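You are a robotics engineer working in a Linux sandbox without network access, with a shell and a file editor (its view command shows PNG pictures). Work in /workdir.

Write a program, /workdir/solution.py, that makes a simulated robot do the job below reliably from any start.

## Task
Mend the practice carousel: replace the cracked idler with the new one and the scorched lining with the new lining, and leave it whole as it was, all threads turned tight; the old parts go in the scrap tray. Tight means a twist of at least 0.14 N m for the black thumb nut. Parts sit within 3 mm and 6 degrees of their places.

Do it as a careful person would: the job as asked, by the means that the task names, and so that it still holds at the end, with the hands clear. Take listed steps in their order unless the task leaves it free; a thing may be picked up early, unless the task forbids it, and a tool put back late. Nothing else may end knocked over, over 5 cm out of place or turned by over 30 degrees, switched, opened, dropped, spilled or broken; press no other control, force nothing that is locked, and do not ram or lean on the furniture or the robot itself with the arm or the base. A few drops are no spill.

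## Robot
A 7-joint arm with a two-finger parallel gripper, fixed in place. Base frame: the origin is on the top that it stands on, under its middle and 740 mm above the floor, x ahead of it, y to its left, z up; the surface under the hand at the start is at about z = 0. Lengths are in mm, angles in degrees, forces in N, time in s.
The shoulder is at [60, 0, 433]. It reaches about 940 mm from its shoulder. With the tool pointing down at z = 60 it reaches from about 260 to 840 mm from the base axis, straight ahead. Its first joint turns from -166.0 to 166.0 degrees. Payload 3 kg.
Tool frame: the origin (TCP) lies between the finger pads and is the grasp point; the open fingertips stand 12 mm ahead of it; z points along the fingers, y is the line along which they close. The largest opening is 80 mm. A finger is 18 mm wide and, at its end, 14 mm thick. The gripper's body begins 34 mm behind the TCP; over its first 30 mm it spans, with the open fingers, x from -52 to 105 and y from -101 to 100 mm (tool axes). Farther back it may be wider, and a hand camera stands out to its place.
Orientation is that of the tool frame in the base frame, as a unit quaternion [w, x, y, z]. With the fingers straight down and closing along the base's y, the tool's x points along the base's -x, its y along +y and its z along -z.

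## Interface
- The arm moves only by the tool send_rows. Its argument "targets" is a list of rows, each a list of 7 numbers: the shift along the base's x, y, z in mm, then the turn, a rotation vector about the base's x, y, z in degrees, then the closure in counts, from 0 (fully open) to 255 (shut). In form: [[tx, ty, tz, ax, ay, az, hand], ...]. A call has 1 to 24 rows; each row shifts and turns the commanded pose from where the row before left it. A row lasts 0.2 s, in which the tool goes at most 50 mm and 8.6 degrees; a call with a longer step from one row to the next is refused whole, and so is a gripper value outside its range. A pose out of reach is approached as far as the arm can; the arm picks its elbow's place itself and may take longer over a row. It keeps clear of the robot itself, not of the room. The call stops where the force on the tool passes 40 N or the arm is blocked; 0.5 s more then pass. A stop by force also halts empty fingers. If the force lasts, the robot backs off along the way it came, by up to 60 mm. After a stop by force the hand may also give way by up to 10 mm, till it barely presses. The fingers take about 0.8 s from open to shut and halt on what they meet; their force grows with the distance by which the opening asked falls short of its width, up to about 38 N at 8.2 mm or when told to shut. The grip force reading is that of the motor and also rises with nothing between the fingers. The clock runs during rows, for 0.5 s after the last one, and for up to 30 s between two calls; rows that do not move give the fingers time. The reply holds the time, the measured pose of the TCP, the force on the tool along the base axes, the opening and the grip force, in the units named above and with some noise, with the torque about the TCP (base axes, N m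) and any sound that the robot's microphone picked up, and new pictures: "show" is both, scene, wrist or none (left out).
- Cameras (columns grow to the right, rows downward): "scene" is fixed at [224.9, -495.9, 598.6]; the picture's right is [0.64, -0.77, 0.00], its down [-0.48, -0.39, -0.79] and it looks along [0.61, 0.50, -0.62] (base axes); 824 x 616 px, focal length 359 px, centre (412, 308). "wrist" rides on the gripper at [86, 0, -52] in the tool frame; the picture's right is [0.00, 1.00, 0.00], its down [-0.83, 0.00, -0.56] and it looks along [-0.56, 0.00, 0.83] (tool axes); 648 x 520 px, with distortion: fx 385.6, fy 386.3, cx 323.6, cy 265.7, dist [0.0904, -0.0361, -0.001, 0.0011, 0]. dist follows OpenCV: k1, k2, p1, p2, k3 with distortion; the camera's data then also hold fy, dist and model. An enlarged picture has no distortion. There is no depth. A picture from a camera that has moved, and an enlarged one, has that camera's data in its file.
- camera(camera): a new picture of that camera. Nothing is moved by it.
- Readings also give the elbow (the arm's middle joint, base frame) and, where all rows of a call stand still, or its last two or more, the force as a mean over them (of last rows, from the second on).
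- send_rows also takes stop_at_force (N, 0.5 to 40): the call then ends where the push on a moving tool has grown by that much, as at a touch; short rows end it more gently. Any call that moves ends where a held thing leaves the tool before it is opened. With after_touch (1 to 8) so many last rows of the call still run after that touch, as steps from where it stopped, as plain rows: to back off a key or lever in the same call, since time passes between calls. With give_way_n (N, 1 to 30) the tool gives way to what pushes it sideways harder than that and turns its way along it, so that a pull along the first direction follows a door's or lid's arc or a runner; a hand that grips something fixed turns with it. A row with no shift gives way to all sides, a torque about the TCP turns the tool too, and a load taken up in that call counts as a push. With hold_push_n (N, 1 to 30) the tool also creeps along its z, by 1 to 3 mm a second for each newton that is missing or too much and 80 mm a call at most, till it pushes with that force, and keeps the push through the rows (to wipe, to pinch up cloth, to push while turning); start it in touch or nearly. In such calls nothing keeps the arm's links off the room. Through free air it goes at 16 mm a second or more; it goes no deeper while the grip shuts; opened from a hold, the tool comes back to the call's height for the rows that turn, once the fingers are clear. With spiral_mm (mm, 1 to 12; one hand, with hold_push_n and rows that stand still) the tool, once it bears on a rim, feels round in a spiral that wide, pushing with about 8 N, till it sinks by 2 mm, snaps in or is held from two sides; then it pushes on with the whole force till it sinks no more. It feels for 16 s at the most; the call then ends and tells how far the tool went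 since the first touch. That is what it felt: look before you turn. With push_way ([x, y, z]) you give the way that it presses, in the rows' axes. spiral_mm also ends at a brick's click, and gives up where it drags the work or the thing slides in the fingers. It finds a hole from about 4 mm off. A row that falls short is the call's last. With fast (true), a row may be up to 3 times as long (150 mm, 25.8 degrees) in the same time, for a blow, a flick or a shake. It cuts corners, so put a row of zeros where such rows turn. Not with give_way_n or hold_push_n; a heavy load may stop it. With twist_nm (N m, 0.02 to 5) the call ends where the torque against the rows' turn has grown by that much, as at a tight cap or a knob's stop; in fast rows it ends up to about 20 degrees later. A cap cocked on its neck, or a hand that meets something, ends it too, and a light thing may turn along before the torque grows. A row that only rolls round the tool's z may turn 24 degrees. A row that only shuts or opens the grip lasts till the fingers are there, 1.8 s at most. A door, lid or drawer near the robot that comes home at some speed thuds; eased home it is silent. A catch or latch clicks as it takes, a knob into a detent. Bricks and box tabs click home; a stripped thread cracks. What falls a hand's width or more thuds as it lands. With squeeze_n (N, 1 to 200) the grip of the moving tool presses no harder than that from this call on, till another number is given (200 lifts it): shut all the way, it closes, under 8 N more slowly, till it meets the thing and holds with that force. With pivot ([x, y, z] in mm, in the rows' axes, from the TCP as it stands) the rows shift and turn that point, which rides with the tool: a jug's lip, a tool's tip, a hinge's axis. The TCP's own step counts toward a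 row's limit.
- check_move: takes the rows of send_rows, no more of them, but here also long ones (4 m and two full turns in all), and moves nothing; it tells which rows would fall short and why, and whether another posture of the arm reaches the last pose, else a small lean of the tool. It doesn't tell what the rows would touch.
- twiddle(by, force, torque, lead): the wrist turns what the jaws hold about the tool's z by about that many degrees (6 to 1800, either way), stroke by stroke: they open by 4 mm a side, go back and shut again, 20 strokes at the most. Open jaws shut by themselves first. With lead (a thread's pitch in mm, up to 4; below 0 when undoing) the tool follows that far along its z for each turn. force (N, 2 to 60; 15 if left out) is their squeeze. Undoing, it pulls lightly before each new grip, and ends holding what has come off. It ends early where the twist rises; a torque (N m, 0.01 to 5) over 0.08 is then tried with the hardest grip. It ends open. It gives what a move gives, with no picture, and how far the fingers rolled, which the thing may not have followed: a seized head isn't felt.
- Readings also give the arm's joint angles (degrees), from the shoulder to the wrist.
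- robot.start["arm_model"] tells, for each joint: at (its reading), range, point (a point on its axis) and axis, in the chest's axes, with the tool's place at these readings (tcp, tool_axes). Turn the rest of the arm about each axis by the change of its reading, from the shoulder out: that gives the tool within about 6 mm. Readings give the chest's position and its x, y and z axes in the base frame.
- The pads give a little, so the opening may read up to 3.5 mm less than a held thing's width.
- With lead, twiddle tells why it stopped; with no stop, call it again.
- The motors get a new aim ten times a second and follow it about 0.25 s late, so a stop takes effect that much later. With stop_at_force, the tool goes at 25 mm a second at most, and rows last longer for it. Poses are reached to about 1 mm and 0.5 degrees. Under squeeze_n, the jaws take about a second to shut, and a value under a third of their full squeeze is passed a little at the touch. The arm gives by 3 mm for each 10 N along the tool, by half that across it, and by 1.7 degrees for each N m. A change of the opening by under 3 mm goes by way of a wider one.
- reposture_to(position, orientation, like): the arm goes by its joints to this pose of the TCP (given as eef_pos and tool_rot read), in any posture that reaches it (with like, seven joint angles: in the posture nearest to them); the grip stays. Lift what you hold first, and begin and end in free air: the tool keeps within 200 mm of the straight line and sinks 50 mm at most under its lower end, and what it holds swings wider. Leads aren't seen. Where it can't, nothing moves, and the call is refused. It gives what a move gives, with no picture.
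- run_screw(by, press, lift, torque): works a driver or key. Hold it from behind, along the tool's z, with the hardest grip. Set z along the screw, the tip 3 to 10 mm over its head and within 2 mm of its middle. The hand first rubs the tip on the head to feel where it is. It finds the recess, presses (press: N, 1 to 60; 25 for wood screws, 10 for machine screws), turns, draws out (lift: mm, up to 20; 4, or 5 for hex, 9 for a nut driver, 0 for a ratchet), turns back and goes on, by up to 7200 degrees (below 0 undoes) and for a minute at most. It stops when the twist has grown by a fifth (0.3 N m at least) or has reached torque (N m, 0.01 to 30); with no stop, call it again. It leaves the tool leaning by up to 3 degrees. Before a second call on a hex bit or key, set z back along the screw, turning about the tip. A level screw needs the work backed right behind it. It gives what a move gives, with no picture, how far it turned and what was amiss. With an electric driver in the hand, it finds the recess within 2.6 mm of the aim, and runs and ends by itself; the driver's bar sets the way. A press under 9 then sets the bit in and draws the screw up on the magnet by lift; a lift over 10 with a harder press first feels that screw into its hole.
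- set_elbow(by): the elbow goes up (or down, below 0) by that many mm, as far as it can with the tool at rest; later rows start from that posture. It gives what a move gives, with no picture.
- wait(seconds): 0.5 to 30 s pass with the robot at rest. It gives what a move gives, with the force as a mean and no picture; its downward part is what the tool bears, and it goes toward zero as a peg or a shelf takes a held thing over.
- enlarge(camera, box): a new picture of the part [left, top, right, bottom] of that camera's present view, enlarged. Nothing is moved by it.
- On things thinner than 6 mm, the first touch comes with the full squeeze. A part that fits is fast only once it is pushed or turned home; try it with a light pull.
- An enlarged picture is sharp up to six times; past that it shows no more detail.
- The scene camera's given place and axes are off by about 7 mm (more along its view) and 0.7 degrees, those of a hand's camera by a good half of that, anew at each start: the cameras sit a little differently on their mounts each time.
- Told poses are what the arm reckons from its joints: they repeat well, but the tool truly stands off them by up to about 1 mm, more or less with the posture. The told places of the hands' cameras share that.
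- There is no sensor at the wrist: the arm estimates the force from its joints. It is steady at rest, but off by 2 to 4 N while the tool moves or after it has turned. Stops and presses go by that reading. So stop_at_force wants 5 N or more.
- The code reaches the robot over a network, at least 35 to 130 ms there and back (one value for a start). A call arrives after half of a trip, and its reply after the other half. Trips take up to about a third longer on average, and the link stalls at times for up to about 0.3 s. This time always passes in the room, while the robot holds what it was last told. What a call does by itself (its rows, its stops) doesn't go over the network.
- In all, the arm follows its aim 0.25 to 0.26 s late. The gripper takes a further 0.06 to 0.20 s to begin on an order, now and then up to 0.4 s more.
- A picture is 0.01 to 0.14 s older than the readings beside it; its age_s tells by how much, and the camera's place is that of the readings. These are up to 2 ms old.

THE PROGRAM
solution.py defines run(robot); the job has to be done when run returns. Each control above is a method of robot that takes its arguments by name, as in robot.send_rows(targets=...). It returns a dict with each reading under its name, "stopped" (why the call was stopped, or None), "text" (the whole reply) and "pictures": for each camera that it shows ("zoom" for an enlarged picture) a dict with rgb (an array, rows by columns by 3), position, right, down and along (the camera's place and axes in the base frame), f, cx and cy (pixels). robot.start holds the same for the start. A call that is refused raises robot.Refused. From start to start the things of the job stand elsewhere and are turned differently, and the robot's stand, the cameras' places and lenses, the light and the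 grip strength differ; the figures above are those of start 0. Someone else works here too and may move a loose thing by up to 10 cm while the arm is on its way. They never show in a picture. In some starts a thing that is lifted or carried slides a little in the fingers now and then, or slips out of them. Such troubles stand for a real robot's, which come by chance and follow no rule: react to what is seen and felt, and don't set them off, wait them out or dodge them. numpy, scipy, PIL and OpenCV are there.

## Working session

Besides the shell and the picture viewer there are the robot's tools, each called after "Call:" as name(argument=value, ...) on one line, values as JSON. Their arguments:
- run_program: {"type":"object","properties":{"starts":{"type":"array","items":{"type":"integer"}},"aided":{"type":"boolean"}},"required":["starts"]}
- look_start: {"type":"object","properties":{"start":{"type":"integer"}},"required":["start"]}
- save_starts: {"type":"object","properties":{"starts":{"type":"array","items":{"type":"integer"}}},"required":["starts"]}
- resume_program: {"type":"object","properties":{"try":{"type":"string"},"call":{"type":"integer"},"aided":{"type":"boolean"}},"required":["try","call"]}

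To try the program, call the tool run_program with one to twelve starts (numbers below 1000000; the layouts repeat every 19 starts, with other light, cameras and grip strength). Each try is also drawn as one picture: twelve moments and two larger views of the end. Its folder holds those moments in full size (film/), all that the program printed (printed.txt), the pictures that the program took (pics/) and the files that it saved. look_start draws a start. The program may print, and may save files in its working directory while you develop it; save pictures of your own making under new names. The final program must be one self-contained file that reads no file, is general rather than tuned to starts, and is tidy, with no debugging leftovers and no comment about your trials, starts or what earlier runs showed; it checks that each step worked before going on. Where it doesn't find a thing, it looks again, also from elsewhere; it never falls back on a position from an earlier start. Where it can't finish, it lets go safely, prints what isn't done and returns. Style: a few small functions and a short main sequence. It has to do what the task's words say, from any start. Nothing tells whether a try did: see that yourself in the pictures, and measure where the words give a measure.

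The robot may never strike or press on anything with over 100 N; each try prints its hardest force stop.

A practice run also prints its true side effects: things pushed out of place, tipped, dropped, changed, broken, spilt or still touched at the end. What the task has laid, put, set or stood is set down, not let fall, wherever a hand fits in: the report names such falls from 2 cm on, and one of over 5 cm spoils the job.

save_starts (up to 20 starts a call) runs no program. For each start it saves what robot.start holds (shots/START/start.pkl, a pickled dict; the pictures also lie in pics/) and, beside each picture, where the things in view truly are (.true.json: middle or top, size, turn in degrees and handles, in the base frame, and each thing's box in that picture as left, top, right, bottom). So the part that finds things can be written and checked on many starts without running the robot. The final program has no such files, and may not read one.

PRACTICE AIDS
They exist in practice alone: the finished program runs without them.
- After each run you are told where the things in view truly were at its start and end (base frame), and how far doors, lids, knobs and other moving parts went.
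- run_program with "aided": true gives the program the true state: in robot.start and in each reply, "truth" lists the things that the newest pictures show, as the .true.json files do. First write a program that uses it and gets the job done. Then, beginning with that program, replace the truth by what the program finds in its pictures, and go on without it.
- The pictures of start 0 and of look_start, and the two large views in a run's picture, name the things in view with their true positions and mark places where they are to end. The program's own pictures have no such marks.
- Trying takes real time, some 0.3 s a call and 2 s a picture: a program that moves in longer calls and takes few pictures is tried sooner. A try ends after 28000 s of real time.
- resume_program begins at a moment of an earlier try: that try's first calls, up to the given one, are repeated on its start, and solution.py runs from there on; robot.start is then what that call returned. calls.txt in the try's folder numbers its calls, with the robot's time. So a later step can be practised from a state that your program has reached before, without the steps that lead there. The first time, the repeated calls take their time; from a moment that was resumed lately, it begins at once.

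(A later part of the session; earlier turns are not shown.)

```bash
cd /workdir/dev; cat vis.py
```

```text
"""Mends the practice carousel: takes it apart, scraps the idler and the lining, fits the new ones and closes it.

Things are found by fitting their outlines to pictures from the wrist. Each step first looks where its part is,
and is repeated until a look shows the part where it belongs. Lengths are in mm, angles in degrees.
"""
from collections import namedtuple
from contextlib import suppress
from dataclasses import dataclass, field, replace

import cv2
import numpy as np
from scipy.spatial.transform import Rotation

# ---------------------------------------------------------------- geometry

UP = np.array([0.0, 0.0, 1.0])


def unit(v):
    return v / np.maximum(np.linalg.norm(v, axis=-1, keepdims=True), 1e-9)


def heading(degrees):
    """The level unit vector at that angle from the base's x."""
    a = np.radians(degrees)
    return np.stack([np.cos(a), np.sin(a), 0 * a], axis=-1)


def leaning(degrees, toward):
    return np.cos(np.radians(degrees)) * UP + np.sin(np.radians(degrees)) * heading(toward)


def bearing(v):
    return np.degrees(np.arctan2(v[1], v[0]))


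def angle(a, b):
    return np.degrees(np.arccos(np.clip(np.dot(a, b), -1, 1)))


def wrap(degrees, near=0.0):
    return (degrees - near + 180) % 360 - 180 + near


def at(point, z):
    return np.array([point[0], point[1], z], float)


def apart(a, b):
    return np.linalg.norm((a - b)[..., :2], axis=-1)


@dataclass
class Pose:
    """Where a thing's middle is, its upward axis, the way of its length, and how well the pictures bear that out."""
    centre: np.ndarray
    axis: np.ndarray = field(default_factory=UP.copy)
    way: np.ndarray = field(default_factory=lambda: heading(0))
    score: float = 0.0


def likeliest(poses):
    return sorted(poses, key=lambda pose: -pose.score)


# ---------------------------------------------------------------- the things of the job

@dataclass(frozen=True)
class Round:
    """A round part, in heights over its middle: drums (radius, foot, top) and further rings (radius, height).

    It is gripped by its first drum, with the TCP at the height grip, and looked for at tilts of up to tumble.
    """
    name: str
    drums: tuple
    rings: tuple = ()
    colour: tuple = None
    grip: float = 0
    tumble: float = 180

    radius = property(lambda self: self.drums[0][0])
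    height = property(lambda self: -2 * min(drum[1] for drum in self.drums))
    span = property(lambda self: max(self.drums)[0])

    def outline(self, pose, eye):
        """Points on the edges that show from eye, and the way that each edge runs."""
        side = unit(np.cross(pose.axis, eye - pose.centre + 1e-3))
        frame = np.array([np.cross(side, pose.axis), side, pose.axis])
        eye, points, ways = frame @ (eye - pose.centre), [], []
        for radius, height in [(drum[0], z) for drum in self.drums for z in drum[1:]] + list(self.rings):
            round_about = np.linspace(0, 360, int(16 * radius ** 0.5), endpoint=False)
            points.append(radius * heading(round_about) + height * UP)
            ways.append(heading(round_about + 90))
        for radius, foot, top in self.drums:
            limb = np.degrees(np.arccos(min(1, radius / eye[0])))
            for z in np.linspace(foot + 1, top - 1, int((top - foot) * unit(eye)[0] * (limb > 0))):
                points.append(radius * heading(np.array([limb, -limb])) + z * UP)
                ways.append([UP, UP])
        points, ways = np.concatenate(points), np.concatenate(ways)
        x, y, z = (points + np.array([0.5, 2, 5, 9, 14, 20])[:, None, None] * unit(eye - points)).T
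        hidden = np.any([(np.hypot(x, y) < r) & (foot < z) & (z < top) for r, foot, top in self.drums], axis=(0, 2))
        return pose.centre + points[~hidden] @ frame, ways[~hidden] @ frame

    def skin(self, pose):
        """Points that show the part's colour from any side."""
        radius, foot, top = max(self.drums)
        height = (top + foot) / 2 + 0.3 * (top - foot) * pose.axis[2]
        return pose.centre + tipping(pose.axis).apply(0.8 * radius * heading(np.arange(0, 360, 20)) + height * UP)

    def rest(self, axis):
        """How high its middle is over what bears it."""
        return max(radius * np.hypot(*axis[:2]) - z * axis[2] for radius, *ends in self.drums for z in ends)

    def standing(self, centre):
        """Poses with that centre in which it stays put on a level floor."""
        return [Pose(centre)] + [Pose(centre, heading(toward)) for toward in range(0, 180, 20) if self.tumble >= 90]

    def lying(self, pose):
        """Poses with that centre and the axis turned every way."""
        return [Pose(pose.centre, leaning(tilt, toward))
                for tilt in (0, 14, 28, 48, 68, 90, 112, 135, 158, 180) if tilt <= self.tumble
                for toward in np.arange(0, 360, 360 / round(1 + 13 * np.sin(np.radians(tilt)) ** 0.7))]

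    def outside(self, pose, points):
        """How far these points are outside its rim; below 0 inside."""
        return apart(points, pose.centre) - self.span

    def relief(self, pose, points):
        """Its height at these points, falling off steeply round it."""
        return np.max([pose.centre[2] + top - 4 * np.maximum(apart(points, pose.centre) - radius - 2, 0)
                       for radius, _, top in self.drums], axis=0)


@dataclass(frozen=True)
class Oblong:
    """An oblong thing that lies flat; a hollow one has only walls."""
    name: str
    size: tuple
    height: float
    colour: tuple = None
    hollow: bool = False

    @property
    def span(self):
        return np.hypot(*self.size) / 2

    def axes(self, pose):
        return np.array([pose.way, np.cross(UP, pose.way)])

    def outline(self, pose, eye):
        corners = np.array([[1, 1], [-1, 1], [-1, -1], [1, -1]]) * self.size / 2 @ self.axes(pose)
        sides = np.roll(corners, 1, axis=0) - corners
        points = np.concatenate([corners + share * sides for share in np.linspace(0.08, 0.92, 30)])
        return pose.centre + points + self.height / 2 * UP, np.tile(unit(sides), (30, 1))

    def skin(self, pose):
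        return pose.centre + 0.7 * (self.outline(pose, None)[0] - pose.centre)

    def standing(self, centre):
        return [Pose(centre, way=heading(toward)) for toward in range(0, 180, 5)]

    def lying(self, pose):
        return [pose]

    def outside(self, pose, points):
        """How far these points are outside its rim; below 0 inside."""
        gaps = abs((points - pose.centre) @ self.axes(pose).T) - np.array(self.size) / 2 + CORNER_RADIUS
        return np.linalg.norm(gaps.clip(0), axis=-1) + gaps.max(-1).clip(None, 0) - CORNER_RADIUS

    def relief(self, pose, points):
        gap = self.outside(pose, points)
        return self.height - 4 * np.maximum((abs(gap + 2) - 2 if self.hollow else gap) - 2, 0)


NUT = Round("thumb nut", ((12.4, -3.4, 8), (8.8, -8, -3.4)), ((3.6, 8), (3.6, -8)), (24, 24, 23), grip=6)
DISC = Round("disc", ((19.9, -5, 13), (90.2, -13, -5)), ((5.5, 13),), (172, 172, 158), grip=9, tumble=50)
CAP = Round("idler cap", ((8.9, -7, 6.1),), ((3.2, -6.85),), (40, 62, 100), grip=7)
NEW_LINING = Round("new lining", ((27, -4, 4),), ((5.5, 4), (5.5, -4)), (130, 96, 53), grip=9.5, tumble=90)
NEW_IDLER = Round("new idler", ((17.9, -7, 7),), ((11.4, 7), (4.7, 7), (11.4, -7), (4.7, -7)), (138, 51, 29), grip=8,
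                  tumble=90)
OLD_LINING = replace(NEW_LINING, name="scorched lining", colour=(47, 39, 31))
OLD_IDLER = replace(NEW_IDLER, name="cracked idler", colour=(85, 80, 68))
DISC_RIM = replace(DISC, drums=DISC.drums[1:], rings=(), colour=None, tumble=0)
WHEEL = Round("drive wheel", ((27, -13, 13),))
SPINDLE = Round("spindle", ((5, -56, 56),))
BASE = Oblong("base", (200, 160), 36)
TRAY = Oblong("scrap tray", (180, 120), 30, (104, 47, 40), hollow=True)
BOARD = Oblong("spares board", (150, 80), 6, (160, 132, 88))

SEAT = {OLD_IDLER: 46, NEW_IDLER: 46, CAP: 61, WHEEL: 52, SPINDLE: 56, OLD_LINING: 69, NEW_LINING: 69, DISC: 86,
        NUT: 108}
CORNER_RADIUS = 8
IDLER_OFFSET = WHEEL.radius + NEW_IDLER.radius


def tipping(axis):
    """The least turn that takes the upright to axis."""
    return Rotation.from_rotvec(unit(np.cross(UP, axis + [1e-6, 0, 0])) * angle(UP, axis), degrees=True)


# ---------------------------------------------------------------- pictures

class View:
    """A picture with its camera. mount is the camera's error, as a shift and a turn; gain evens out the light."""

    def __init__(self, picture, mount, rows=None, gain=1):
        self.picture = picture
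        self.rgb = cv2.GaussianBlur(np.float32(picture["rgb"][:rows] * gain), (0, 0), 0.8)
        self.size = np.array(self.rgb.shape[1::-1])
        self.focal = np.array([picture["f"], picture.get("fy", picture["f"])])
        self.middle = np.array([picture["cx"], picture["cy"]]) - 0.5
        self.lens = np.array(picture.get("dist", np.zeros(5)), float)
        self.remount(mount)

    def remount(self, mount):
        told = np.array([self.picture[k] for k in ("right", "down", "along")])
        self.eye = self.picture["position"] + mount[:3] @ told
        self.axes = Rotation.from_rotvec(mount[3:], degrees=True).as_matrix() @ told

    def project(self, points):
        p = (points - self.eye) @ self.axes.T
        x, y = (p[..., i] / np.maximum(p[..., 2], 1) for i in (0, 1))
        k1, k2, p1, p2, k3 = self.lens
        r2 = np.minimum(x * x + y * y, 1.3)
        k = 1 + r2 * (k1 + r2 * (k2 + r2 * k3)) + 2 * np.clip(p1 * y + p2 * x, -0.01, 0.01)
        return np.stack([x * k + p2 * r2, y * k + p1 * r2], -1) * self.focal + self.middle

    def ground(self):
        """The point of the table in the middle of the picture."""
        return self.eye - self.axes[2] * self.eye[2] / self.axes[2, 2]

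    def scale(self, point):
        """Pixels per mm at this point."""
        return self.focal[0] / max((point - self.eye) @ self.axes[2], 20)

    def shows(self, pixels):
        return np.all((pixels > 3) & (pixels < self.size - 4), axis=-1)

    def flatten(self, origin, normal, reach, cell):
        """The picture laid onto a plane: its colours, the cells' places, which cells show, and the plane's axes."""
        plane = tipping(normal).apply(np.eye(3)[:2])
        ticks = np.arange(-int(reach / cell), int(reach / cell) + 1) * cell
        places = origin + np.stack(np.meshgrid(ticks, ticks), -1) @ plane
        pixels = self.project(places)
        blur = min(0.35 * cell * self.focal[0] / np.linalg.norm(origin - self.eye), 8)
        return sample(cv2.GaussianBlur(self.rgb, (0, 0), blur), pixels), places, self.shows(pixels), plane


def sample(image, pixels):
    grid = np.clip(pixels, -9, 9999).astype(np.float32).reshape(-1, pixels.shape[-2], 2)
    values = cv2.remap(image, grid, None, cv2.INTER_LINEAR, borderMode=cv2.BORDER_REPLICATE)
    return values.reshape(pixels.shape[:-1] + image.shape[2:])


def tone(rgb):
    return np.log(np.asarray(rgb, np.float32) + 20)


def likeness(rgb, colour):
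    """From 0 to 1: whether rgb may be that colour, in the shade or paled by a gleam. None stands for any colour."""
    if colour is None:
        return np.ones_like(rgb[..., 0])
    level = rgb @ np.full((3, 1), 1 / 3, np.float32)
    tint, own = rgb - level, np.float32(colour) - np.float32(colour).mean()
    depth = np.clip(tint @ own / (own @ own + 1e-6), 0.5, 1.5)
    miss = (tint - depth[..., None] * own) / (level + 20)
    shade = np.log((level[..., 0] + 20) / (np.float32(colour).mean() + 20))
    return np.exp(-np.square(np.square(miss / 0.14) @ np.ones(3, np.float32)) - np.square(np.square(shade / 0.9)))


def trace(view, points, ways):
    """Where edges fall in the picture, and the directions across them."""
    pixels = view.project(points)
    return pixels, unit(view.project(points + 0.1 * ways) - pixels)[..., ::-1] * [1, -1]


def evidence(view, thing, pose):
    """From 0 to 1: how much of the thing's outline lies on edges that run its way, with its colour inside."""
    pixels, across = trace(view, *thing.outline(pose, view.eye))
    rarity = 1 / np.square(np.square(across @ across.T)).sum(1)
    across = across * max(1, 0.25 * view.scale(pose.centre))
    cross, along = (((tone(sample(view.rgb, pixels + d)) - tone(sample(view.rgb, pixels - d))) ** 2).sum(-1)
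                    for d in (across, across[:, ::-1] * [1, -1]))
    weight = rarity * view.shows(pixels)
    edges = weight @ ((cross - along) / (cross + along + 0.004)) / max(weight.sum(), 0.7 * rarity.sum())
    skin = view.project(thing.skin(pose))
    colour = likeness(sample(view.rgb, skin), thing.colour) @ view.shows(skin) / max(view.shows(skin).sum(), 1)
    return edges * min(1, 0.45 + colour)


def nearest_edges(view, points, ways, reach):
    """For each outline point: the picture's edge within reach, the direction across it and its weight."""
    pixels, across = trace(view, points, ways)
    span = max(reach * view.scale(points.mean(0)), 2.0)
    steps = np.linspace(-span, span, 25)
    profile = sample(view.rgb, pixels[:, None] + steps[:, None] * across[:, None])
    profile /= profile.mean(1, keepdims=True) + 20
    slope = np.linalg.norm(profile[:, 2:] - profile[:, :-2], axis=-1) / max(span / 6, 1) ** 0.5
    left, mid, right = slope[:, :-2], slope[:, 1:-1], slope[:, 2:]
    merit = (mid >= left) * (mid > right) * mid ** 2 / (mid ** 2 + 0.006) * np.exp(-(steps[2:-2] / span) ** 2)
    best = np.arange(len(points)), merit.argmax(1)
    between = 0.5 * (right - left)[best] / np.maximum((2 * mid - left - right)[best], 1e-6)
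    shift = steps[2:-2][best[1]] + np.clip(between, -1, 1) * span / 12
    return pixels + shift[:, None] * across, across / view.scale(points.mean(0)), merit[best] * view.shows(pixels)


def robust_step(misses, weight, reach, stiffness):
    """The change that brings misses(change) to nought, heedless of outliers; stiffness holds each number back."""
    change = np.zeros(len(stiffness))
    now = misses(change)
    slopes = np.stack([(misses(d * 0.01) - now) / 0.01 for d in np.eye(len(change))], 1)
    for spread in (0.5, 0.3, 0.2, 0.15):
        w = weight / (1 + ((now + slopes @ change) / (spread * reach)) ** 2) ** 2
        change = -np.linalg.solve(slopes.T @ (slopes * w[:, None]) + np.diag(stiffness), slopes.T @ (w * now))
    return change


FAINT, SEEN, SURE = 0.2, 0.35, 0.55
FREE = (0.01, 0.01, 0.01, 0.003, 0.003, 0.003)
UNTURNED = (0.01, 0.01, 0.01, 1e9, 1e9, 1e9)
LEVEL = (0.01, 0.01, 1e9, 1e9, 1e9, 0.003)


def fit(views, thing, pose, stiffness=FREE, reaches=(3, 2, 2, 1.2, 1.2, 0.7, 0.7)):
    """Draws a thing's outline onto the edges in the pictures, starting from pose."""
    for reach in reaches:
        outlines = [thing.outline(pose, view.eye) for view in views]
        edges = [nearest_edges(view, *outline, reach) for view, outline in zip(views, outlines)]

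        def misses(change):
            return np.concatenate([
                ((view.project(points + change[:3] + np.cross(np.radians(change[3:]), points - pose.centre))
                  - found) * across).sum(1) for view, (points, _), (found, across, _) in zip(views, outlines, edges)])

        change = robust_step(misses, np.concatenate([edge[2] for edge in edges]), reach, stiffness)
        turn = Rotation.from_rotvec(change[3:], degrees=True)
        pose = Pose(pose.centre + change[:3], turn.apply(pose.axis), turn.apply(pose.way))
    return replace(pose, score=np.mean([evidence(view, thing, pose) for view in views]))


def straightened(views, part, pose, axis):
    """The pose refitted with the expected axis, unless the pictures speak against that."""
    straight = fit(views, part, replace(pose, axis=axis), UNTURNED, (1.5, 1, 0.7, 0.7))
    return straight if straight.score > 0.88 * pose.score and angle(pose.axis, axis) < 12 else pose


def edge_field(rgb):
    """Each cell's edge direction as a doubled angle, so that light-to-dark counts like dark-to-light."""
    gx, gy = cv2.Sobel(tone(rgb), -1, 1, 0) / 4, cv2.Sobel(tone(rgb), -1, 0, 1) / 4
    xx, yy, xy = (gx * gx).sum(-1), (gy * gy).sum(-1), (gx * gy).sum(-1)
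    return [cv2.GaussianBlur(part / (xx + yy + 0.01), (0, 0), 0.8) for part in (xx - yy, 2 * xy)]


def search(view, thing, poses, reach, normal=UP, allowed=None):
    """Slides each of these poses, which share a centre, across normal to where it suits the picture best."""
    size = thing.span + thing.height
    cell = max(0.7, size / 45, reach / 200)
    half = int(2 * size / cell)
    origin = poses[0].centre + normal * thing.height / 2
    rgb, places, seen, plane = view.flatten(origin, normal, reach + size, cell)
    edges, colour = edge_field(rgb), likeness(rgb, thing.colour)
    within = (np.linalg.norm(places - origin, axis=-1) <= reach) & (allowed(places) if allowed else True)

    def on_plane(points):
        rays = points - view.eye
        return (view.eye + rays * ((origin - view.eye) @ normal / (rays @ normal))[:, None] - origin) @ plane.T

    def mean_at(image, spots, weights=1.0):
        cells = np.clip(np.round(spots / cell).astype(int), -half, half)
        middle = abs(cells).max()
        stencil = np.zeros((2 * middle + 1,) * 2, np.float32)
        np.add.at(stencil, tuple(cells.T[::-1] + middle), weights / len(spots))
        return cv2.filter2D(image * seen, -1, stencil, borderType=cv2.BORDER_CONSTANT)

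    found = []
    for pose in poses:
        points, ways = thing.outline(pose, view.eye)
        spots, skin = on_plane(points), on_plane(thing.skin(pose))
        x, y = unit(on_plane(points + 0.1 * ways) - spots).T
        shape = mean_at(edges[0], spots, y * y - x * x) + mean_at(edges[1], spots, -2 * x * y)
        inside = mean_at(colour, skin) / np.maximum(mean_at(np.ones_like(colour), skin), 0.5)
        match = within * inside * (shape + 0.15 * (1 - mean_at(colour, 2 * skin - skin.mean(0))))
        _, score, _, (column, row) = cv2.minMaxLoc(match)
        found.append(replace(pose, centre=places[row, column] + pose.centre - origin, score=score))
    return likeliest(found)


def settle(view, thing, pose, reach):
    """The pose near this one that accounts for the most edges in the picture, however the thing lies."""
    if isinstance(thing, Oblong):
        starts = [replace(pose, centre=pose.centre + shift * pose.way) for shift in range(-48, 49, 12)]
        starts += search(view, thing, thing.standing(pose.centre), 110)[:2]
        return likeliest(fit([view], thing, start, LEVEL, (8, 6, 4, 3, 2)) for start in starts)[0]
    ray = unit(view.eye - pose.centre)
    pose = replace(pose, centre=pose.centre + ray / ray[2] * max(thing.rest(pose.axis) - pose.centre[2], 0))
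    starts = search(view, thing, thing.lying(pose), reach, ray)
    fits = [fit([view], thing, start) for start in [pose] + starts[:len(starts) // 2 + 1]]
    if thing.tumble > 90:
        fits += [fit([view], thing, replace(fitted, axis=-fitted.axis)) for fitted in likeliest(fits)[:3]]
    return max(fits, key=lambda fitted: max(fitted.score - FAINT, 0) ** 1.5 * len(thing.outline(fitted, view.eye)[0]))


def sightings(views, thing, centres, reach, allowed=None):
    """Where the thing may be, within reach of any of centres(view); the likeliest first."""
    rough = [(pose, view) for view in views for centre in centres(view)
             for pose in search(view, thing, thing.standing(centre), reach, UP, allowed)]
    chosen = []
    for pose, view in sorted(rough, key=lambda pair: -pair[0].score):
        if len(chosen) < 8 and sum(apart(pose.centre, other.centre) < 40 for other, _ in chosen) < 2:
            chosen.append((pose, view))
    return likeliest(settle(view, thing, pose, 0.6 * thing.span) for pose, view in chosen)


def white_balance(views, disc):
    """The gain that gives the disc its own colour in these pictures."""
    spots = [(view, view.project(DISC.skin(disc))) for view in views]
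    return DISC.colour / np.median(np.concatenate([sample(view.rgb, p)[view.shows(p)] for view, p in spots]), axis=0)


def calibrate(views, centre):
    """The wrist camera's mount error and the spindle's place, from pictures all round the closed carousel."""
    outlines = []
    for view in views:
        starts = [search(view, DISC_RIM, [Pose(at(centre, SEAT[DISC] + z))], 30)[0] for z in range(-12, 13, 3)]
        rims = [fit([view], DISC_RIM, start, UNTURNED, (20, 14, 9, 6, 4, 3, 2)) for start in starts]
        disc = fit([view], DISC, likeliest(rims)[0])
        nut = fit([view], NUT, replace(disc, centre=disc.centre + (SEAT[NUT] - SEAT[DISC]) * UP), LEVEL, (1.5, 1))
        if disc.score < SEEN:
            raise Setback("the carousel doesn't show from close by")
        for part, pose in ((DISC, disc), (NUT, nut)):
            points, ways = part.outline(pose, view.eye)
            shape = tipping(pose.axis).inv().apply(points - pose.centre) + at(centre, SEAT[part])
            outlines.append((view, 6 if part is NUT else 8, shape, *nearest_edges(view, points, ways, 1)))

    def misses(change):
        for view in views:
            view.remount((found + change)[:6])
        return np.concatenate([((view.project(shape + at((found + change)[first:], 0)) - edge) * across).sum(1)
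                               for view, first, shape, edge, across, _ in outlines])

    found, weight = np.zeros(10), np.concatenate([outline[-1] for outline in outlines])
    for reach in (30, 4, 1.5):
        found = found + robust_step(misses, weight, reach, [0.05] * 3 + [5] * 3 + [0.001] * 4)
    return found[:6], at(centre, 0) + at(found[6:], 0)
```

```bash
cd /workdir/dev; cat arm.py
```

```text
# ---------------------------------------------------------------- the arm

SHOULDER = np.array([60.0, 0.0, 433.0])
SHUT = 255
CARRY_HEIGHT = 148


class Setback(Exception):
    """A step didn't work; it may be tried again."""


class Unfinished(Exception):
    """The job can't go on."""


def attitude(yaw, axis=UP):
    """The tool's turn when it points down axis and its camera looks toward yaw."""
    return tipping(axis) * Rotation.from_euler("yz", [180, yaw], degrees=True)


def outward(point):
    return bearing(point - SHOULDER)


def wrist_yaw(yaw, point):
    """The nearest yaw that the wrist can take over point."""
    return np.clip(wrap(yaw, outward(point) + 45), outward(point) - 100, outward(point) + 190)


def within_reach(point):
    """The nearest point over which the upright tool can hover."""
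    return at(SHOULDER + np.clip(apart(point, SHOULDER), 290, 740) * heading(outward(point)), point[2])


def overreach(point, axis):
    """By how much the wrist is too far from the shoulder when the tool points down axis at point."""
    inward = unit(np.cross(axis, np.cross(SHOULDER - point, axis)))
    return max(np.linalg.norm(point + 210 * axis + 88 * inward - SHOULDER) - 705, 0)


def reaching(point):
    """The most upright axis with which the tool gets to point."""
    return min((leaning(-lean, outward(point)) for lean in range(0, 37, 3)), key=lambda axis: overreach(point, axis))


def hand_points(opening):
    """Points on the fingers, the palm, the camera and the wrist, in the tool's frame."""
    fingers = [(x, side * (opening / 2 + y), z) for side in (-1, 1) for x in (-9, 0, 9)
               for y, z in ((0, 12), (7, 12), (14, 12), (20, -14), (27, -24))]
    palm = [(x, y, -34) for x in (-23, -8, 8, 23) for y in range(-102, 103, 12)]
    camera = [(x, y, -45) for x in (-52, -38, 70, 85, 100) for y in (-18, 0, 18)]
    wrist = [60 * heading(toward) + z * UP for toward in range(0, 360, 45) for z in (-100, -160, -220, -280)]
    return np.array(fingers + palm + camera + wrist)


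class Arm:
    """The robot, moved by absolute poses.

    aim, yaw and axis are the commanded pose; load is the part in the fingers and hold its pose in the tool's frame.
    """

    def __init__(self, robot):
        self.robot, self.closure, self.load, self.hold = robot, 0, None, None
        self.mount, self.gain = np.zeros(6), np.ones(3)
        self.read(robot.start)

    def read(self, reply, aim=None):
        self.reply, self.pos, self.width = reply, np.array(reply["eef_pos"], float), reply["width"]
        self.turn = Rotation.from_quat(np.roll(reply["tool_rot"], -1))
        axis = self.turn.apply(-UP)
        yaw = bearing((tipping(axis).inv() * self.turn).apply([-1, 0, 0]))
        yaw = wrap(yaw, outward(self.pos) - reply["joint angles"][6])
        self.aim, self.yaw, self.axis = aim or (self.pos, yaw, axis)
        if self.load and (self.width < 4 or "left the tool" in (reply["stopped"] or "")):
            part, self.load = self.load, None
            raise Setback(f"the {part.name} slipped out of the fingers")
        return reply

    def rows_to(self, pos, yaw, axis, step):
        count = int(max(np.linalg.norm(pos - self.aim) / step, (abs(yaw - self.yaw) + angle(axis, self.axis)) / 8)) + 1
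        turns = [attitude(self.yaw + s * (yaw - self.yaw), unit(self.axis + s * (axis - self.axis)))
                 for s in np.linspace(0, 1, count + 1)]
        return [[*((pos - self.aim) / count).tolist(), *(b * a.inv()).as_rotvec(degrees=True).tolist(), self.closure]
                for a, b in zip(turns, turns[1:])]

    def send(self, pos, yaw=None, axis=None, step=30, **options):
        """Goes straight toward a pose, by step a row; tells whether nothing stopped it."""
        aim = pos, self.yaw if yaw is None else yaw, self.axis if axis is None else axis
        rows = self.rows_to(*aim, step)
        for first in range(0, len(rows), 24):
            reply = self.robot.send_rows(targets=rows[first:first + 24], **options)
            if reply["stopped"] or "out of reach" in reply["text"]:
                self.read(reply)
                return False
        self.read(reply, aim)
        return True

    def rest(self):
        """Lets the tool come to a standstill."""
        for _ in range(3):
            before = self.pos
            self.send(self.aim)
            if np.linalg.norm(self.pos - before) < 0.3:
                break

    def move(self, pos, yaw=None, axis=None, step=30, within=3.0):
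        """Goes to a pose through free air; warily where it sinks among the things on the table."""
        sinking = pos[2] < min(self.aim[2], CARRY_HEIGHT) - 1
        if not self.send(pos, yaw, axis, **(dict(step=5, stop_at_force=12) if sinking else dict(step=step))):
            raise Setback(f"the arm didn't get to {np.round(pos)}: {self.reply['stopped'] or 'out of reach'}")
        for _ in range(4):
            if np.linalg.norm(self.pos - pos) > within:
                self.rest()
            if np.linalg.norm(self.pos - pos) > within:
                self.aim = pos + 0.8 * (self.pos - pos)
                self.send(pos)

    def lower(self, pos):
        """Goes slowly toward pos, till it gets there or touches something."""
        self.send(pos, step=2, stop_at_force=6)

    def is_cramped(self):
        return abs(self.reply["joint angles"][2]) > 75 or "out of reach" in self.reply["text"]

    def travel(self, pos, yaw, axis=UP):
        """Goes up, across above everything on the table, and down to a pose."""
        if self.is_cramped() or abs(outward(pos) - outward(self.pos)) > 100:
            self.unwind(outward(pos))
        if self.pos[2] < CARRY_HEIGHT - 3:
            self.move(at(self.aim, CARRY_HEIGHT), step=15)
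        self.move(at(pos, max(pos[2], CARRY_HEIGHT)), yaw, axis)
        if pos[2] < CARRY_HEIGHT:
            self.move(pos)

    def open(self, width):
        self.load, self.closure = None, int(SHUT * (1 - min(width, 80) / 80))
        self.rest()

    def grip(self, part):
        self.closure = SHUT
        self.send(self.aim, squeeze_n=200)
        self.rest()
        if not any(-4 < self.width - size < 3 for size in (2 * part.radius, part.height)):
            self.open(max(self.width, 2 * part.radius) + 10)
            raise Setback(f"the fingers didn't close round the {part.name}")
        self.load = part

    def unwind(self, toward):
        """Takes the plain elbow-up posture, high over the table."""
        self.send(at(self.aim, 380))
        self.read(self.robot.reposture_to(position=at(SHOULDER + 560 * heading(toward), 380).tolist(),
                                          orientation=np.roll(attitude(toward).as_quat(), 1).tolist(),
                                          like=[float(toward), 8, 0, 115, 0, 57, 0]))

    def look(self):
        """A picture from the wrist, without the rows in which the fingers show."""
        self.rest()
        picture = self.robot.camera(camera="wrist")["pictures"]["wrist"]
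        return View(picture, self.mount, int(0.7 * len(picture["rgb"])), self.gain)

    def zoom(self, view, point, reach):
        """The present view, enlarged round point."""
        size = np.array(view.picture["rgb"].shape[1::-1])
        half = size * np.clip(1.2 * reach * view.scale(point) / size[1], 1 / 10, 1 / 2)
        middle = np.clip(view.project(point), half, size - half)
        box = np.concatenate([middle - half, middle + half]).astype(int).tolist()
        return View(self.robot.enlarge(camera="wrist", box=box)["pictures"]["zoom"], self.mount, gain=self.gain)
```

```bash
cd /workdir/dev; cat job.py
```

```text
# ---------------------------------------------------------------- the bench

CELL = 4
STATIONS = (-65, -20, 25, 70)
FLOORS = (0, 18, 36, 65, 81)
LEANS = (-30, 50)
SLACK = 10


def broad(mask, cells):
    """The mask without its parts that are narrower than so many cells."""
    return cv2.morphologyEx(mask.astype(np.float32), cv2.MORPH_OPEN, np.ones((cells, cells), np.uint8))


def inland(mask):
    """How far each cell lies within the mask."""
    return CELL * cv2.distanceTransform(mask.astype(np.uint8), cv2.DIST_L2, 5)


class Bench:
    """What is known of the table: where each thing was last seen, and where the table is bare."""

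    def __init__(self, arm):
        self.arm, self.poses, self.pins, self.tried = arm, {}, {}, []
        self.close_view = self.spindle = self.places = self.room = self.margin = None

    def look_round(self, point, heights):
        """Four pictures from over point, a quarter turn apart."""
        views = []
        for turn, z in zip((-90, 0, 90, 180), heights * 2):
            self.arm.travel(at(point, z), outward(point) + turn)
            views.append(self.arm.look())
        return views

    def survey(self, toward):
        self.arm.unwind(toward)
        return self.look_round(self.arm.pos, (380, 380))

    def candidates(self, views, thing, floors=(0,)):
        """Where in these pictures a thing may be, on any of these floors; the likeliest first."""
        found = sightings(views, thing, lambda view: [at(view.ground(), z + thing.height / 2) for z in floors],
                          views[0].eye[2], self.on_table)
        found = [pose for pose in found if pose.score > FAINT and self.is_borne(thing, pose)]
        return [pose for i, pose in enumerate(found) if all(apart(pose.centre, p.centre) > 40 for p in found[:i])]

    def explore(self):
        """Finds the carousel, sets the camera true on it, and notes what lies round it."""
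        arm, views = self.arm, [view for toward in STATIONS for view in self.survey(toward)]
        disc = next(iter(self.candidates(views, DISC_RIM, (73,))), None)
        if not disc or disc.score < SURE:
            raise Unfinished("the carousel is nowhere to be seen")
        arm.gain = arm.gain * white_balance(views, disc)
        arm.unwind(outward(disc.centre))
        arm.move(at(disc.centre, 300), outward(disc.centre) - 90)
        near = self.look_round(disc.centre, (210, 160))
        arm.mount, self.spindle = calibrate(near, disc.centre)
        views = [View(view.picture, arm.mount, len(view.rgb), arm.gain) for view in views]
        self.pins = dict.fromkeys((NUT, DISC, OLD_LINING, NEW_LINING), self.spindle)
        self.poses = {part: Pose(at(self.spindle, SEAT[part])) for part in (SPINDLE, WHEEL, OLD_LINING, DISC, NUT)}
        self.note(TRAY, self.candidates(views, TRAY))
        self.chart(views + near)
        self.poses[CAP] = Pose(at(self.spindle + IDLER_OFFSET * self.poses[BASE].way, SEAT[CAP]))
        self.note(NEW_IDLER, self.candidates(views, NEW_IDLER, (0, 18)))
        self.note(NEW_LINING, self.candidates(views, NEW_LINING, (0, 18)))
        if NEW_LINING in self.poses:
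            self.note(BOARD, sightings(views, BOARD, lambda _: [at(self.poses[NEW_LINING].centre, 3)], 60))
        return True

    def note(self, thing, poses):
        if poses and poses[0].score > SURE:
            self.poses[thing] = poses[0]

    def chart(self, views):
        """Maps how far each cell is from anything but bare table (room) and from where the table ends (margin)."""
        maps = [view.flatten(self.spindle, UP, 700, CELL) for view in views]
        self.places = maps[0][1]
        away = apart(self.places, self.spindle)
        wood = np.median(np.concatenate([rgb[seen & (abs(away - 200) < 60)] for rgb, _, seen, _ in maps]), axis=0)
        bare = broad(np.any([seen & (likeness(rgb, wood) > 0.5) & ((tone(rgb) - tone(wood)) @ [1, 0, -1] > -0.2)
                             for rgb, _, seen, _ in maps], axis=0), 9) > 0
        bases = [Pose(self.spindle, way=heading(outward(self.spindle) + turn)) for turn in range(-90, 90, 3)]
        self.poses[BASE] = min(bases, key=lambda base: bare[BASE.outside(base, self.places) < 0].sum())
        other = broad(np.any([seen for _, _, seen, _ in maps], axis=0) & ~bare & (self.clearance(self.places) > 20), 19)
        beyond = np.any([self.lookup(other, self.spindle + share * (self.places - self.spindle)) > 0.5
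                         for share in np.linspace(0.2, 1, 20)], axis=0)
        self.room, self.margin = inland(bare), inland(~beyond) - inland(beyond)

    def lookup(self, chart, points):
        return sample(chart, (points - self.places[0, 0])[..., :2] / CELL)

    def on_table(self, points):
        return self.margin is None or self.lookup(self.margin, points) > -10

    def clearance(self, points, but=()):
        return np.min([thing.outside(pose, points) for thing, pose in self.poses.items() if thing not in but], axis=0)

    def heights(self, points, but):
        """How high things stand at these points. What bounds the table, like the card, is taken to rise steeply."""
        known = [thing.relief(pose, points) for thing, pose in self.poses.items() if thing is not but]
        return np.max(known + [20 - 2 * self.lookup(self.margin, points)], axis=0)

    def is_borne(self, thing, pose):
        """Whether there is something close under a thing in this pose."""
        skin = thing.skin(pose)
        return self.margin is None or np.min(skin[:, 2] - self.heights(skin, thing).clip(0)) < thing.height + 25

    def hover(self, point, height):
        """Brings the camera over point, on a side from which the carousel doesn't hide it."""
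        yaw = outward(point) + 85 * (apart(point, SHOULDER) < 720)
        if 15 < apart(point, self.spindle) < 170:
            inward = bearing(self.spindle - point)
            yaw = wrist_yaw(inward + np.clip(wrap(yaw - inward), -85, 85), point)
        self.arm.travel(at(within_reach(point), height), yaw)

    def inspect(self, thing, guess):
        """Looks closely at where the thing is thought to be."""
        self.hover(guess.centre, 200 if thing.span > 50 else CARRY_HEIGHT)
        self.close_view = self.arm.look()
        pose = settle(self.close_view, thing, guess, 25)
        if thing.span > 50 or pose.score < FAINT:
            return pose
        self.close_view = self.arm.zoom(self.close_view, pose.centre, thing.span + 12)
        pose = settle(self.close_view, thing, pose, 5)
        return pose if self.is_borne(thing, pose) else replace(pose, score=0)

    def guesses(self, thing, first):
        """Where to look for a thing: at the first guess, then as ever wider views suggest."""
        floors = (0,) if thing is TRAY else FLOORS
        yield first
        yield from self.candidates([self.arm.look()], thing, floors)[:1]
        yield from self.candidates(self.look_round(within_reach(first.centre), (260, 260)), thing, floors)[:2]
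        for toward in sorted(STATIONS, key=lambda station: abs(station - outward(first.centre))):
            yield from self.candidates(self.survey(toward), thing, floors)[:3]

    def find(self, thing):
        """The thing's pose. Away from where it was left it has to show clearly, or else better than anywhere else."""
        left, doubtful = self.poses.get(thing), []
        for guess in self.guesses(thing, left or Pose(at(self.arm.pos, thing.height / 2))):
            pose = self.inspect(thing, guess)
            if pose.score > (SEEN if left and apart(pose.centre, left.centre) < 5 else SURE):
                break
            doubtful.append(pose)
        else:
            pose = self.inspect(thing, likeliest(doubtful)[0])
        if pose.score < SEEN:
            raise Unfinished(f"the {thing.name} is nowhere to be seen")
        self.poses[thing] = pose
        return pose

    def check_hold(self, part):
        """Looks whether the part has slid along the fingers, and notes where it now sits."""
        arm, back = self.arm, self.arm.turn.inv()
        guess = Pose(arm.pos + arm.turn.apply(arm.hold.centre), arm.turn.apply(arm.hold.axis))
        view = arm.zoom(arm.look(), guess.centre, part.span + 10)
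        pose = likeliest(fit([view], part, replace(guess, centre=guess.centre + slide * UP), UNTURNED)
                         for slide in range(-10, 7, 2))[0]
        centre, ray = back.apply(pose.centre - arm.pos), back.apply(unit(pose.centre - view.eye))
        if pose.score > SEEN:
            arm.hold.centre = centre + ray * (arm.hold.centre[0] - centre[0]) / ray[0]
        return pose

    def free_spots(self, part):
        """Places for a part with their costs: the best are bare all round, near the carousel and in easy reach."""
        free = np.min([self.room, self.margin - (10 if part is DISC else 50), self.clearance(self.places)], axis=0)
        cost = (np.maximum(part.span + 55 - free, 0) ** 2 / 60 + 0.03 * apart(self.places, self.spindle)
                + 0.2 * np.maximum(abs(apart(self.places, SHOULDER) - 520) - 130, 0) - 0.03 * self.margin.clip(0, 200))
        spots, cost = self.places[::4, ::4].reshape(-1, 3), cost[::4, ::4].ravel()
        return [(spots[i], cost[i]) for i in np.argsort(cost)[:60]]

    def roomiest(self, part, grasps):
        """Of these grasps, the cheapest one that keeps the hand clear of other things and hasn't been tried."""
        hand = hand_points(2 * part.radius + SLACK)

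        def trouble(grasp):
            points = grip_point(part, grasp.centre, grasp.axis) + attitude(grasp.yaw, grasp.axis).apply(hand)
            nearness = np.exp(np.minimum(self.heights(points, part) - points[:, 2], 15) / 5).sum()
            repeats = sum(apart(grasp.centre, old.centre) < 15 and abs(grasp.yaw - old.yaw) < 8 for old in self.tried)
            return grasp.cost + 2 * nearness + 15 * repeats + overreach(grasp.centre, grasp.axis)

        self.tried.append(min(grasps, key=trouble))
        return self.tried[-1]

    def pin_yaw(self, part):
        """The tool's yaw at a part's pin: the fingers close across the base, clear of the other pin."""
        return wrist_yaw(bearing(self.poses[BASE].way), self.pins[part])

    def is_mounted(self, part, pose):
        return (part in self.pins and apart(pose.centre, self.pins[part]) < 4 and angle(pose.axis, UP) < 15
                and -5 < pose.centre[2] - SEAT[part] < (9 if part is NUT else 3))

    def is_parked(self, part, pose):
        return pose.centre[2] < 25 and self.clearance(pose.centre, [part]) > part.span

    def is_scrapped(self, part, pose):
        return pose.centre[2] < 28 and TRAY.outside(self.find(TRAY), pose.centre) < -8


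# ---------------------------------------------------------------- the steps

Grasp = namedtuple("Grasp", "centre yaw axis cost", defaults=(UP, 0))


def pitch(axis):
    """How far an axis, given in the tool's frame, leans toward the camera; 0 if it runs from finger to finger."""
    return wrap(np.degrees(np.arctan2(axis[0], -axis[2])), 45) if abs(axis[1]) < 0.8 else 0


def grip_point(part, centre, axis):
    """Where the TCP holds a part: higher for a leaning hand, whose fingers reach down with a corner."""
    return centre + (part.grip + 0.08 * angle(axis, UP)) * UP


def grasps(pose, cost=0, pace=5, leans=()):
    """Ways to hold a part. Those cost least that close square across it and let the hand set it upright."""
    toward, distance, reach = outward(pose.centre), apart(pose.centre, SHOULDER), reaching(pose.centre)
    cost = cost + (max(distance - 760, 0) / 12) ** 2
    for swing in range(-100, 191, pace):
        axes = [leaning(lean, toward + swing) for lean in leans]
        for axis in [reach] + [axis for axis in axes if axis @ heading(toward) > (250 - distance) / 720]:
            held, up = attitude(toward + swing, axis).inv().apply([pose.axis, UP])
            across, endwise = 200 * max(abs(held[1]) - 0.04, 0), 70 + 200 * np.hypot(held[0], held[2])
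            askew = min(across, endwise) + (up[1] / 0.02) ** 2
            awkward = 0.8 * abs(pitch(held) - np.clip(pitch(held), *LEANS)) + 15 * (axis is not reach)
            yield Grasp(pose.centre, toward + swing, axis, cost + askew + awkward + 0.02 * abs(swing))


def twiddle(arm, until, **options):
    """Turns the nut until the robot stops for that reason; tells whether it did."""
    for _ in range(6):
        if until in (arm.read(arm.robot.twiddle(force=40, **options))["stopped"] or ""):
            return True
    return False


def straddle(bench, part, pose):
    """Brings the open fingers round a part, after a last look at it."""
    arm = bench.arm
    if bench.is_mounted(part, pose):
        yaw, axis = bench.pin_yaw(part), UP
    else:
        _, yaw, axis, _ = bench.roomiest(part, grasps(pose, leans=(-30, 30)))
    arm.open(2 * part.radius + SLACK)
    arm.travel(grip_point(part, pose.centre, axis) + 60 * axis, yaw, axis)
    view = arm.zoom(arm.look(), pose.centre, part.span + 10)
    ray = unit(pose.centre - bench.close_view.eye)
    pose = likeliest(fit([bench.close_view, view], part, replace(pose, centre=pose.centre + depth * ray))
                     for depth in range(-14, 15, 2))[0]
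    pose = straightened([bench.close_view, view], part, pose, UP)
    if evidence(view, part, pose) < FAINT:
        raise Setback(f"the {part.name} is no longer where it was")
    bench.poses[part] = pose
    target = grip_point(part, pose.centre, axis)
    arm.move(target + (part.rest(pose.axis) + 15) * UP, within=0.6)
    arm.lower(target)
    if arm.reply["stopped"]:
        arm.move(arm.pos + UP)
    if arm.pos[2] - target[2] > 9 - part.grip + part.height / 2 * abs(pose.axis[2]):
        raise Setback(f"something keeps the fingers from the {part.name}")
    return pose


def pick(bench, part, pose):
    arm = bench.arm
    pose = straddle(bench, part, pose)
    if part is CAP and CAP not in bench.pins:
        bench.pins.update(dict.fromkeys((CAP, OLD_IDLER, NEW_IDLER), pose.centre))
        bench.poses[OLD_IDLER] = Pose(at(pose.centre, SEAT[OLD_IDLER]))
        bench.poses[BASE].way = heading(bearing(pose.centre - bench.spindle))
    arm.hold = Pose(arm.turn.inv().apply(pose.centre - arm.pos), arm.turn.inv().apply(pose.axis))
    if part is NUT and bench.is_mounted(NUT, pose) and not twiddle(arm, "come off", by=-1800, lead=-1.0):
        raise Setback("the thumb nut didn't come off")
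    arm.grip(part)
    del bench.poses[part]
    arm.move(arm.aim + (50 if bench.is_mounted(part, pose) else 20) * UP, step=5)


def set_down(bench, part, options):
    """Lowers the held part at the roomiest of these grasps till it touches, and lets go."""
    arm, (centre, yaw, axis, _) = bench.arm, bench.roomiest(part, options)
    offset, lie = attitude(yaw, axis).apply([arm.hold.centre, arm.hold.axis])
    pos = centre - offset + (part.rest(lie) - part.height / 2) * UP
    arm.travel(pos + 24 * UP, yaw, axis)
    arm.lower(pos - 10 * UP)
    if arm.pos[2] > pos[2] + 16:
        bench.room = np.minimum(bench.room, apart(bench.places, centre))
        raise Setback(f"something is in the way of the {part.name}")
    bench.poses[part] = Pose(centre)
    arm.open(2 * part.radius + SLACK)


def park(bench, part):
    """Stands the held part on bare table, leaning the hand to right it if it is held askew."""
    lean = np.clip(pitch(bench.arm.hold.axis), *LEANS)
    options = []
    for spot, cost in bench.free_spots(part):
        centre, toward = at(spot, part.height / 2), outward(spot)
        righting = Grasp(centre, toward + 180 * (lean < 0), leaning(abs(lean), toward), cost)
        options += [righting] if abs(lean) > 5 else grasps(Pose(centre), cost, 25)
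    set_down(bench, part, options)


def scrap(bench, part):
    """Lays the held part in the tray: beside what is there or, if that is too far to reach, on top of it."""
    tray, options = bench.find(TRAY), []
    grid = np.stack(np.meshgrid(np.arange(-54, 55, 9), np.arange(-30, 31, 10)), -1).reshape(-1, 2)
    spots = at(tray.centre, 4 + part.height / 2) + grid @ TRAY.axes(tray)
    for spot in spots[TRAY.outside(tray, spots) < -part.radius - 12]:
        gap = bench.clearance(spot, [TRAY])
        stacked = gap < part.radius + 4
        options += grasps(Pose(spot + stacked * OLD_LINING.height * UP), stacked * (gap + 45), 10)
    set_down(bench, part, options)


def feel_in(arm):
    """Feels round for the hole with the held part, and pushes it on."""
    arm.read(arm.robot.send_rows(targets=[[0] * 6 + [SHUT]] * 10, hold_push_n=8, spiral_mm=4))


def mount(bench, part):
    """Slips the held part down its pin to its seat; the nut only as far as its thread."""
    arm, seat = bench.arm, at(bench.pins[part], SEAT[part] + 6 * (part is NUT))
    if angle(arm.hold.axis, -UP) > 8:
        return park(bench, part)
    arm.travel(at(seat, CARRY_HEIGHT), bench.pin_yaw(part))
    bench.check_hold(part)
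    if angle(arm.hold.axis, -UP) > 8 or abs(arm.hold.centre[0]) > 7:
        raise Setback(f"the {part.name} has shifted in the fingers")
    target = seat - arm.turn.apply(arm.hold.centre)
    tip = 112 if apart(seat, bench.spindle) < 10 else 66
    arm.move(target + (tip + 12 + part.height / 2 - seat[2]) * UP, within=0.4)
    arm.lower(target - 3 * UP)
    for _ in range(2):
        if arm.pos[2] > target[2] + 2.5:
            feel_in(arm)
    if arm.pos[2] > target[2] + 2.5:
        raise Setback(f"the {part.name} didn't go down its pin")
    if part is CAP:
        arm.read(arm.robot.send_rows(targets=[[0] * 6 + [SHUT]] * 8, hold_push_n=22))
    bench.poses[part] = Pose(seat)
    arm.open(2 * part.radius + SLACK)


def bring(bench, part, put, is_there):
    """Looks whether a part was set where it belongs. If not, it moves it there with put, for the next look to judge."""
    was_set, pose = part in bench.poses, bench.find(part)
    if was_set and is_there(part, pose):
        return True
    pick(bench, part, pose)
    put(bench, part)
    return False


def tighten(bench):
    """Sets the nut on and runs it down its thread; tells whether it then bears a firm twist and sits low."""
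    arm = bench.arm
    if not bring(bench, NUT, mount, bench.is_mounted):
        return False
    straddle(bench, NUT, bench.poses[NUT])
    if not twiddle(arm, "torque asked", by=1800, lead=1.0, torque=0.22):
        raise Setback("the thumb nut didn't draw tight")
    arm.move(arm.pos, outward(arm.pos) + 45)
    arm.grip(NUT)
    held_fast = not arm.send(arm.aim, arm.yaw - 20, twist_nm=0.2)
    arm.open(2 * NUT.radius + SLACK)
    return held_fast and bench.find(NUT).centre[2] < SEAT[NUT] + 3


def persist(bench, step, *details):
    """Repeats a step until it has worked. What a setback leaves in the hand is first put down."""
    bench.tried.clear()
    for _ in range(14):
        try:
            if bench.arm.load:
                park(bench, bench.arm.load)
            if step(bench, *details):
                return
        except (Setback, bench.arm.robot.Refused) as setback:
            print(f"Trying again: {setback}.")
    raise Unfinished("it failed too often")


def withdraw(arm):
    """Lowers what is still held onto whatever is under it, lets go, and takes the hand clear."""
    with suppress(Setback):
        if arm.load:
            arm.lower(at(arm.aim, 10))
    if arm.closure == SHUT:
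        arm.open(arm.width + 10)
    arm.send(at(arm.aim, max(arm.aim[2], 250)), step=10)


def run(robot):
    bench = Bench(Arm(robot))
    aside, away, home = (park, bench.is_parked), (scrap, bench.is_scrapped), (mount, bench.is_mounted)
    steps = [("find the carousel", Bench.explore),
             ("take off the thumb nut", bring, NUT, *aside),
             ("take off the disc", bring, DISC, *aside),
             ("scrap the scorched lining", bring, OLD_LINING, *away),
             ("take off the idler cap", bring, CAP, *aside),
             ("scrap the cracked idler", bring, OLD_IDLER, *away),
             ("fit the new idler", bring, NEW_IDLER, *home),
             ("fit the idler cap", bring, CAP, *home),
             ("fit the new lining", bring, NEW_LINING, *home),
             ("fit the disc", bring, DISC, *home),
             ("fit and tighten the thumb nut", tighten)]
    try:
        while steps:
            persist(bench, *steps[0][1:])
            del steps[0]
        print("The carousel is mended.")
    except Unfinished as trouble:
        print(f"Stopped, as {trouble}. Not done: {'; '.join(step[0] for step in steps)}.")
    finally:
        withdraw(bench.arm)
```

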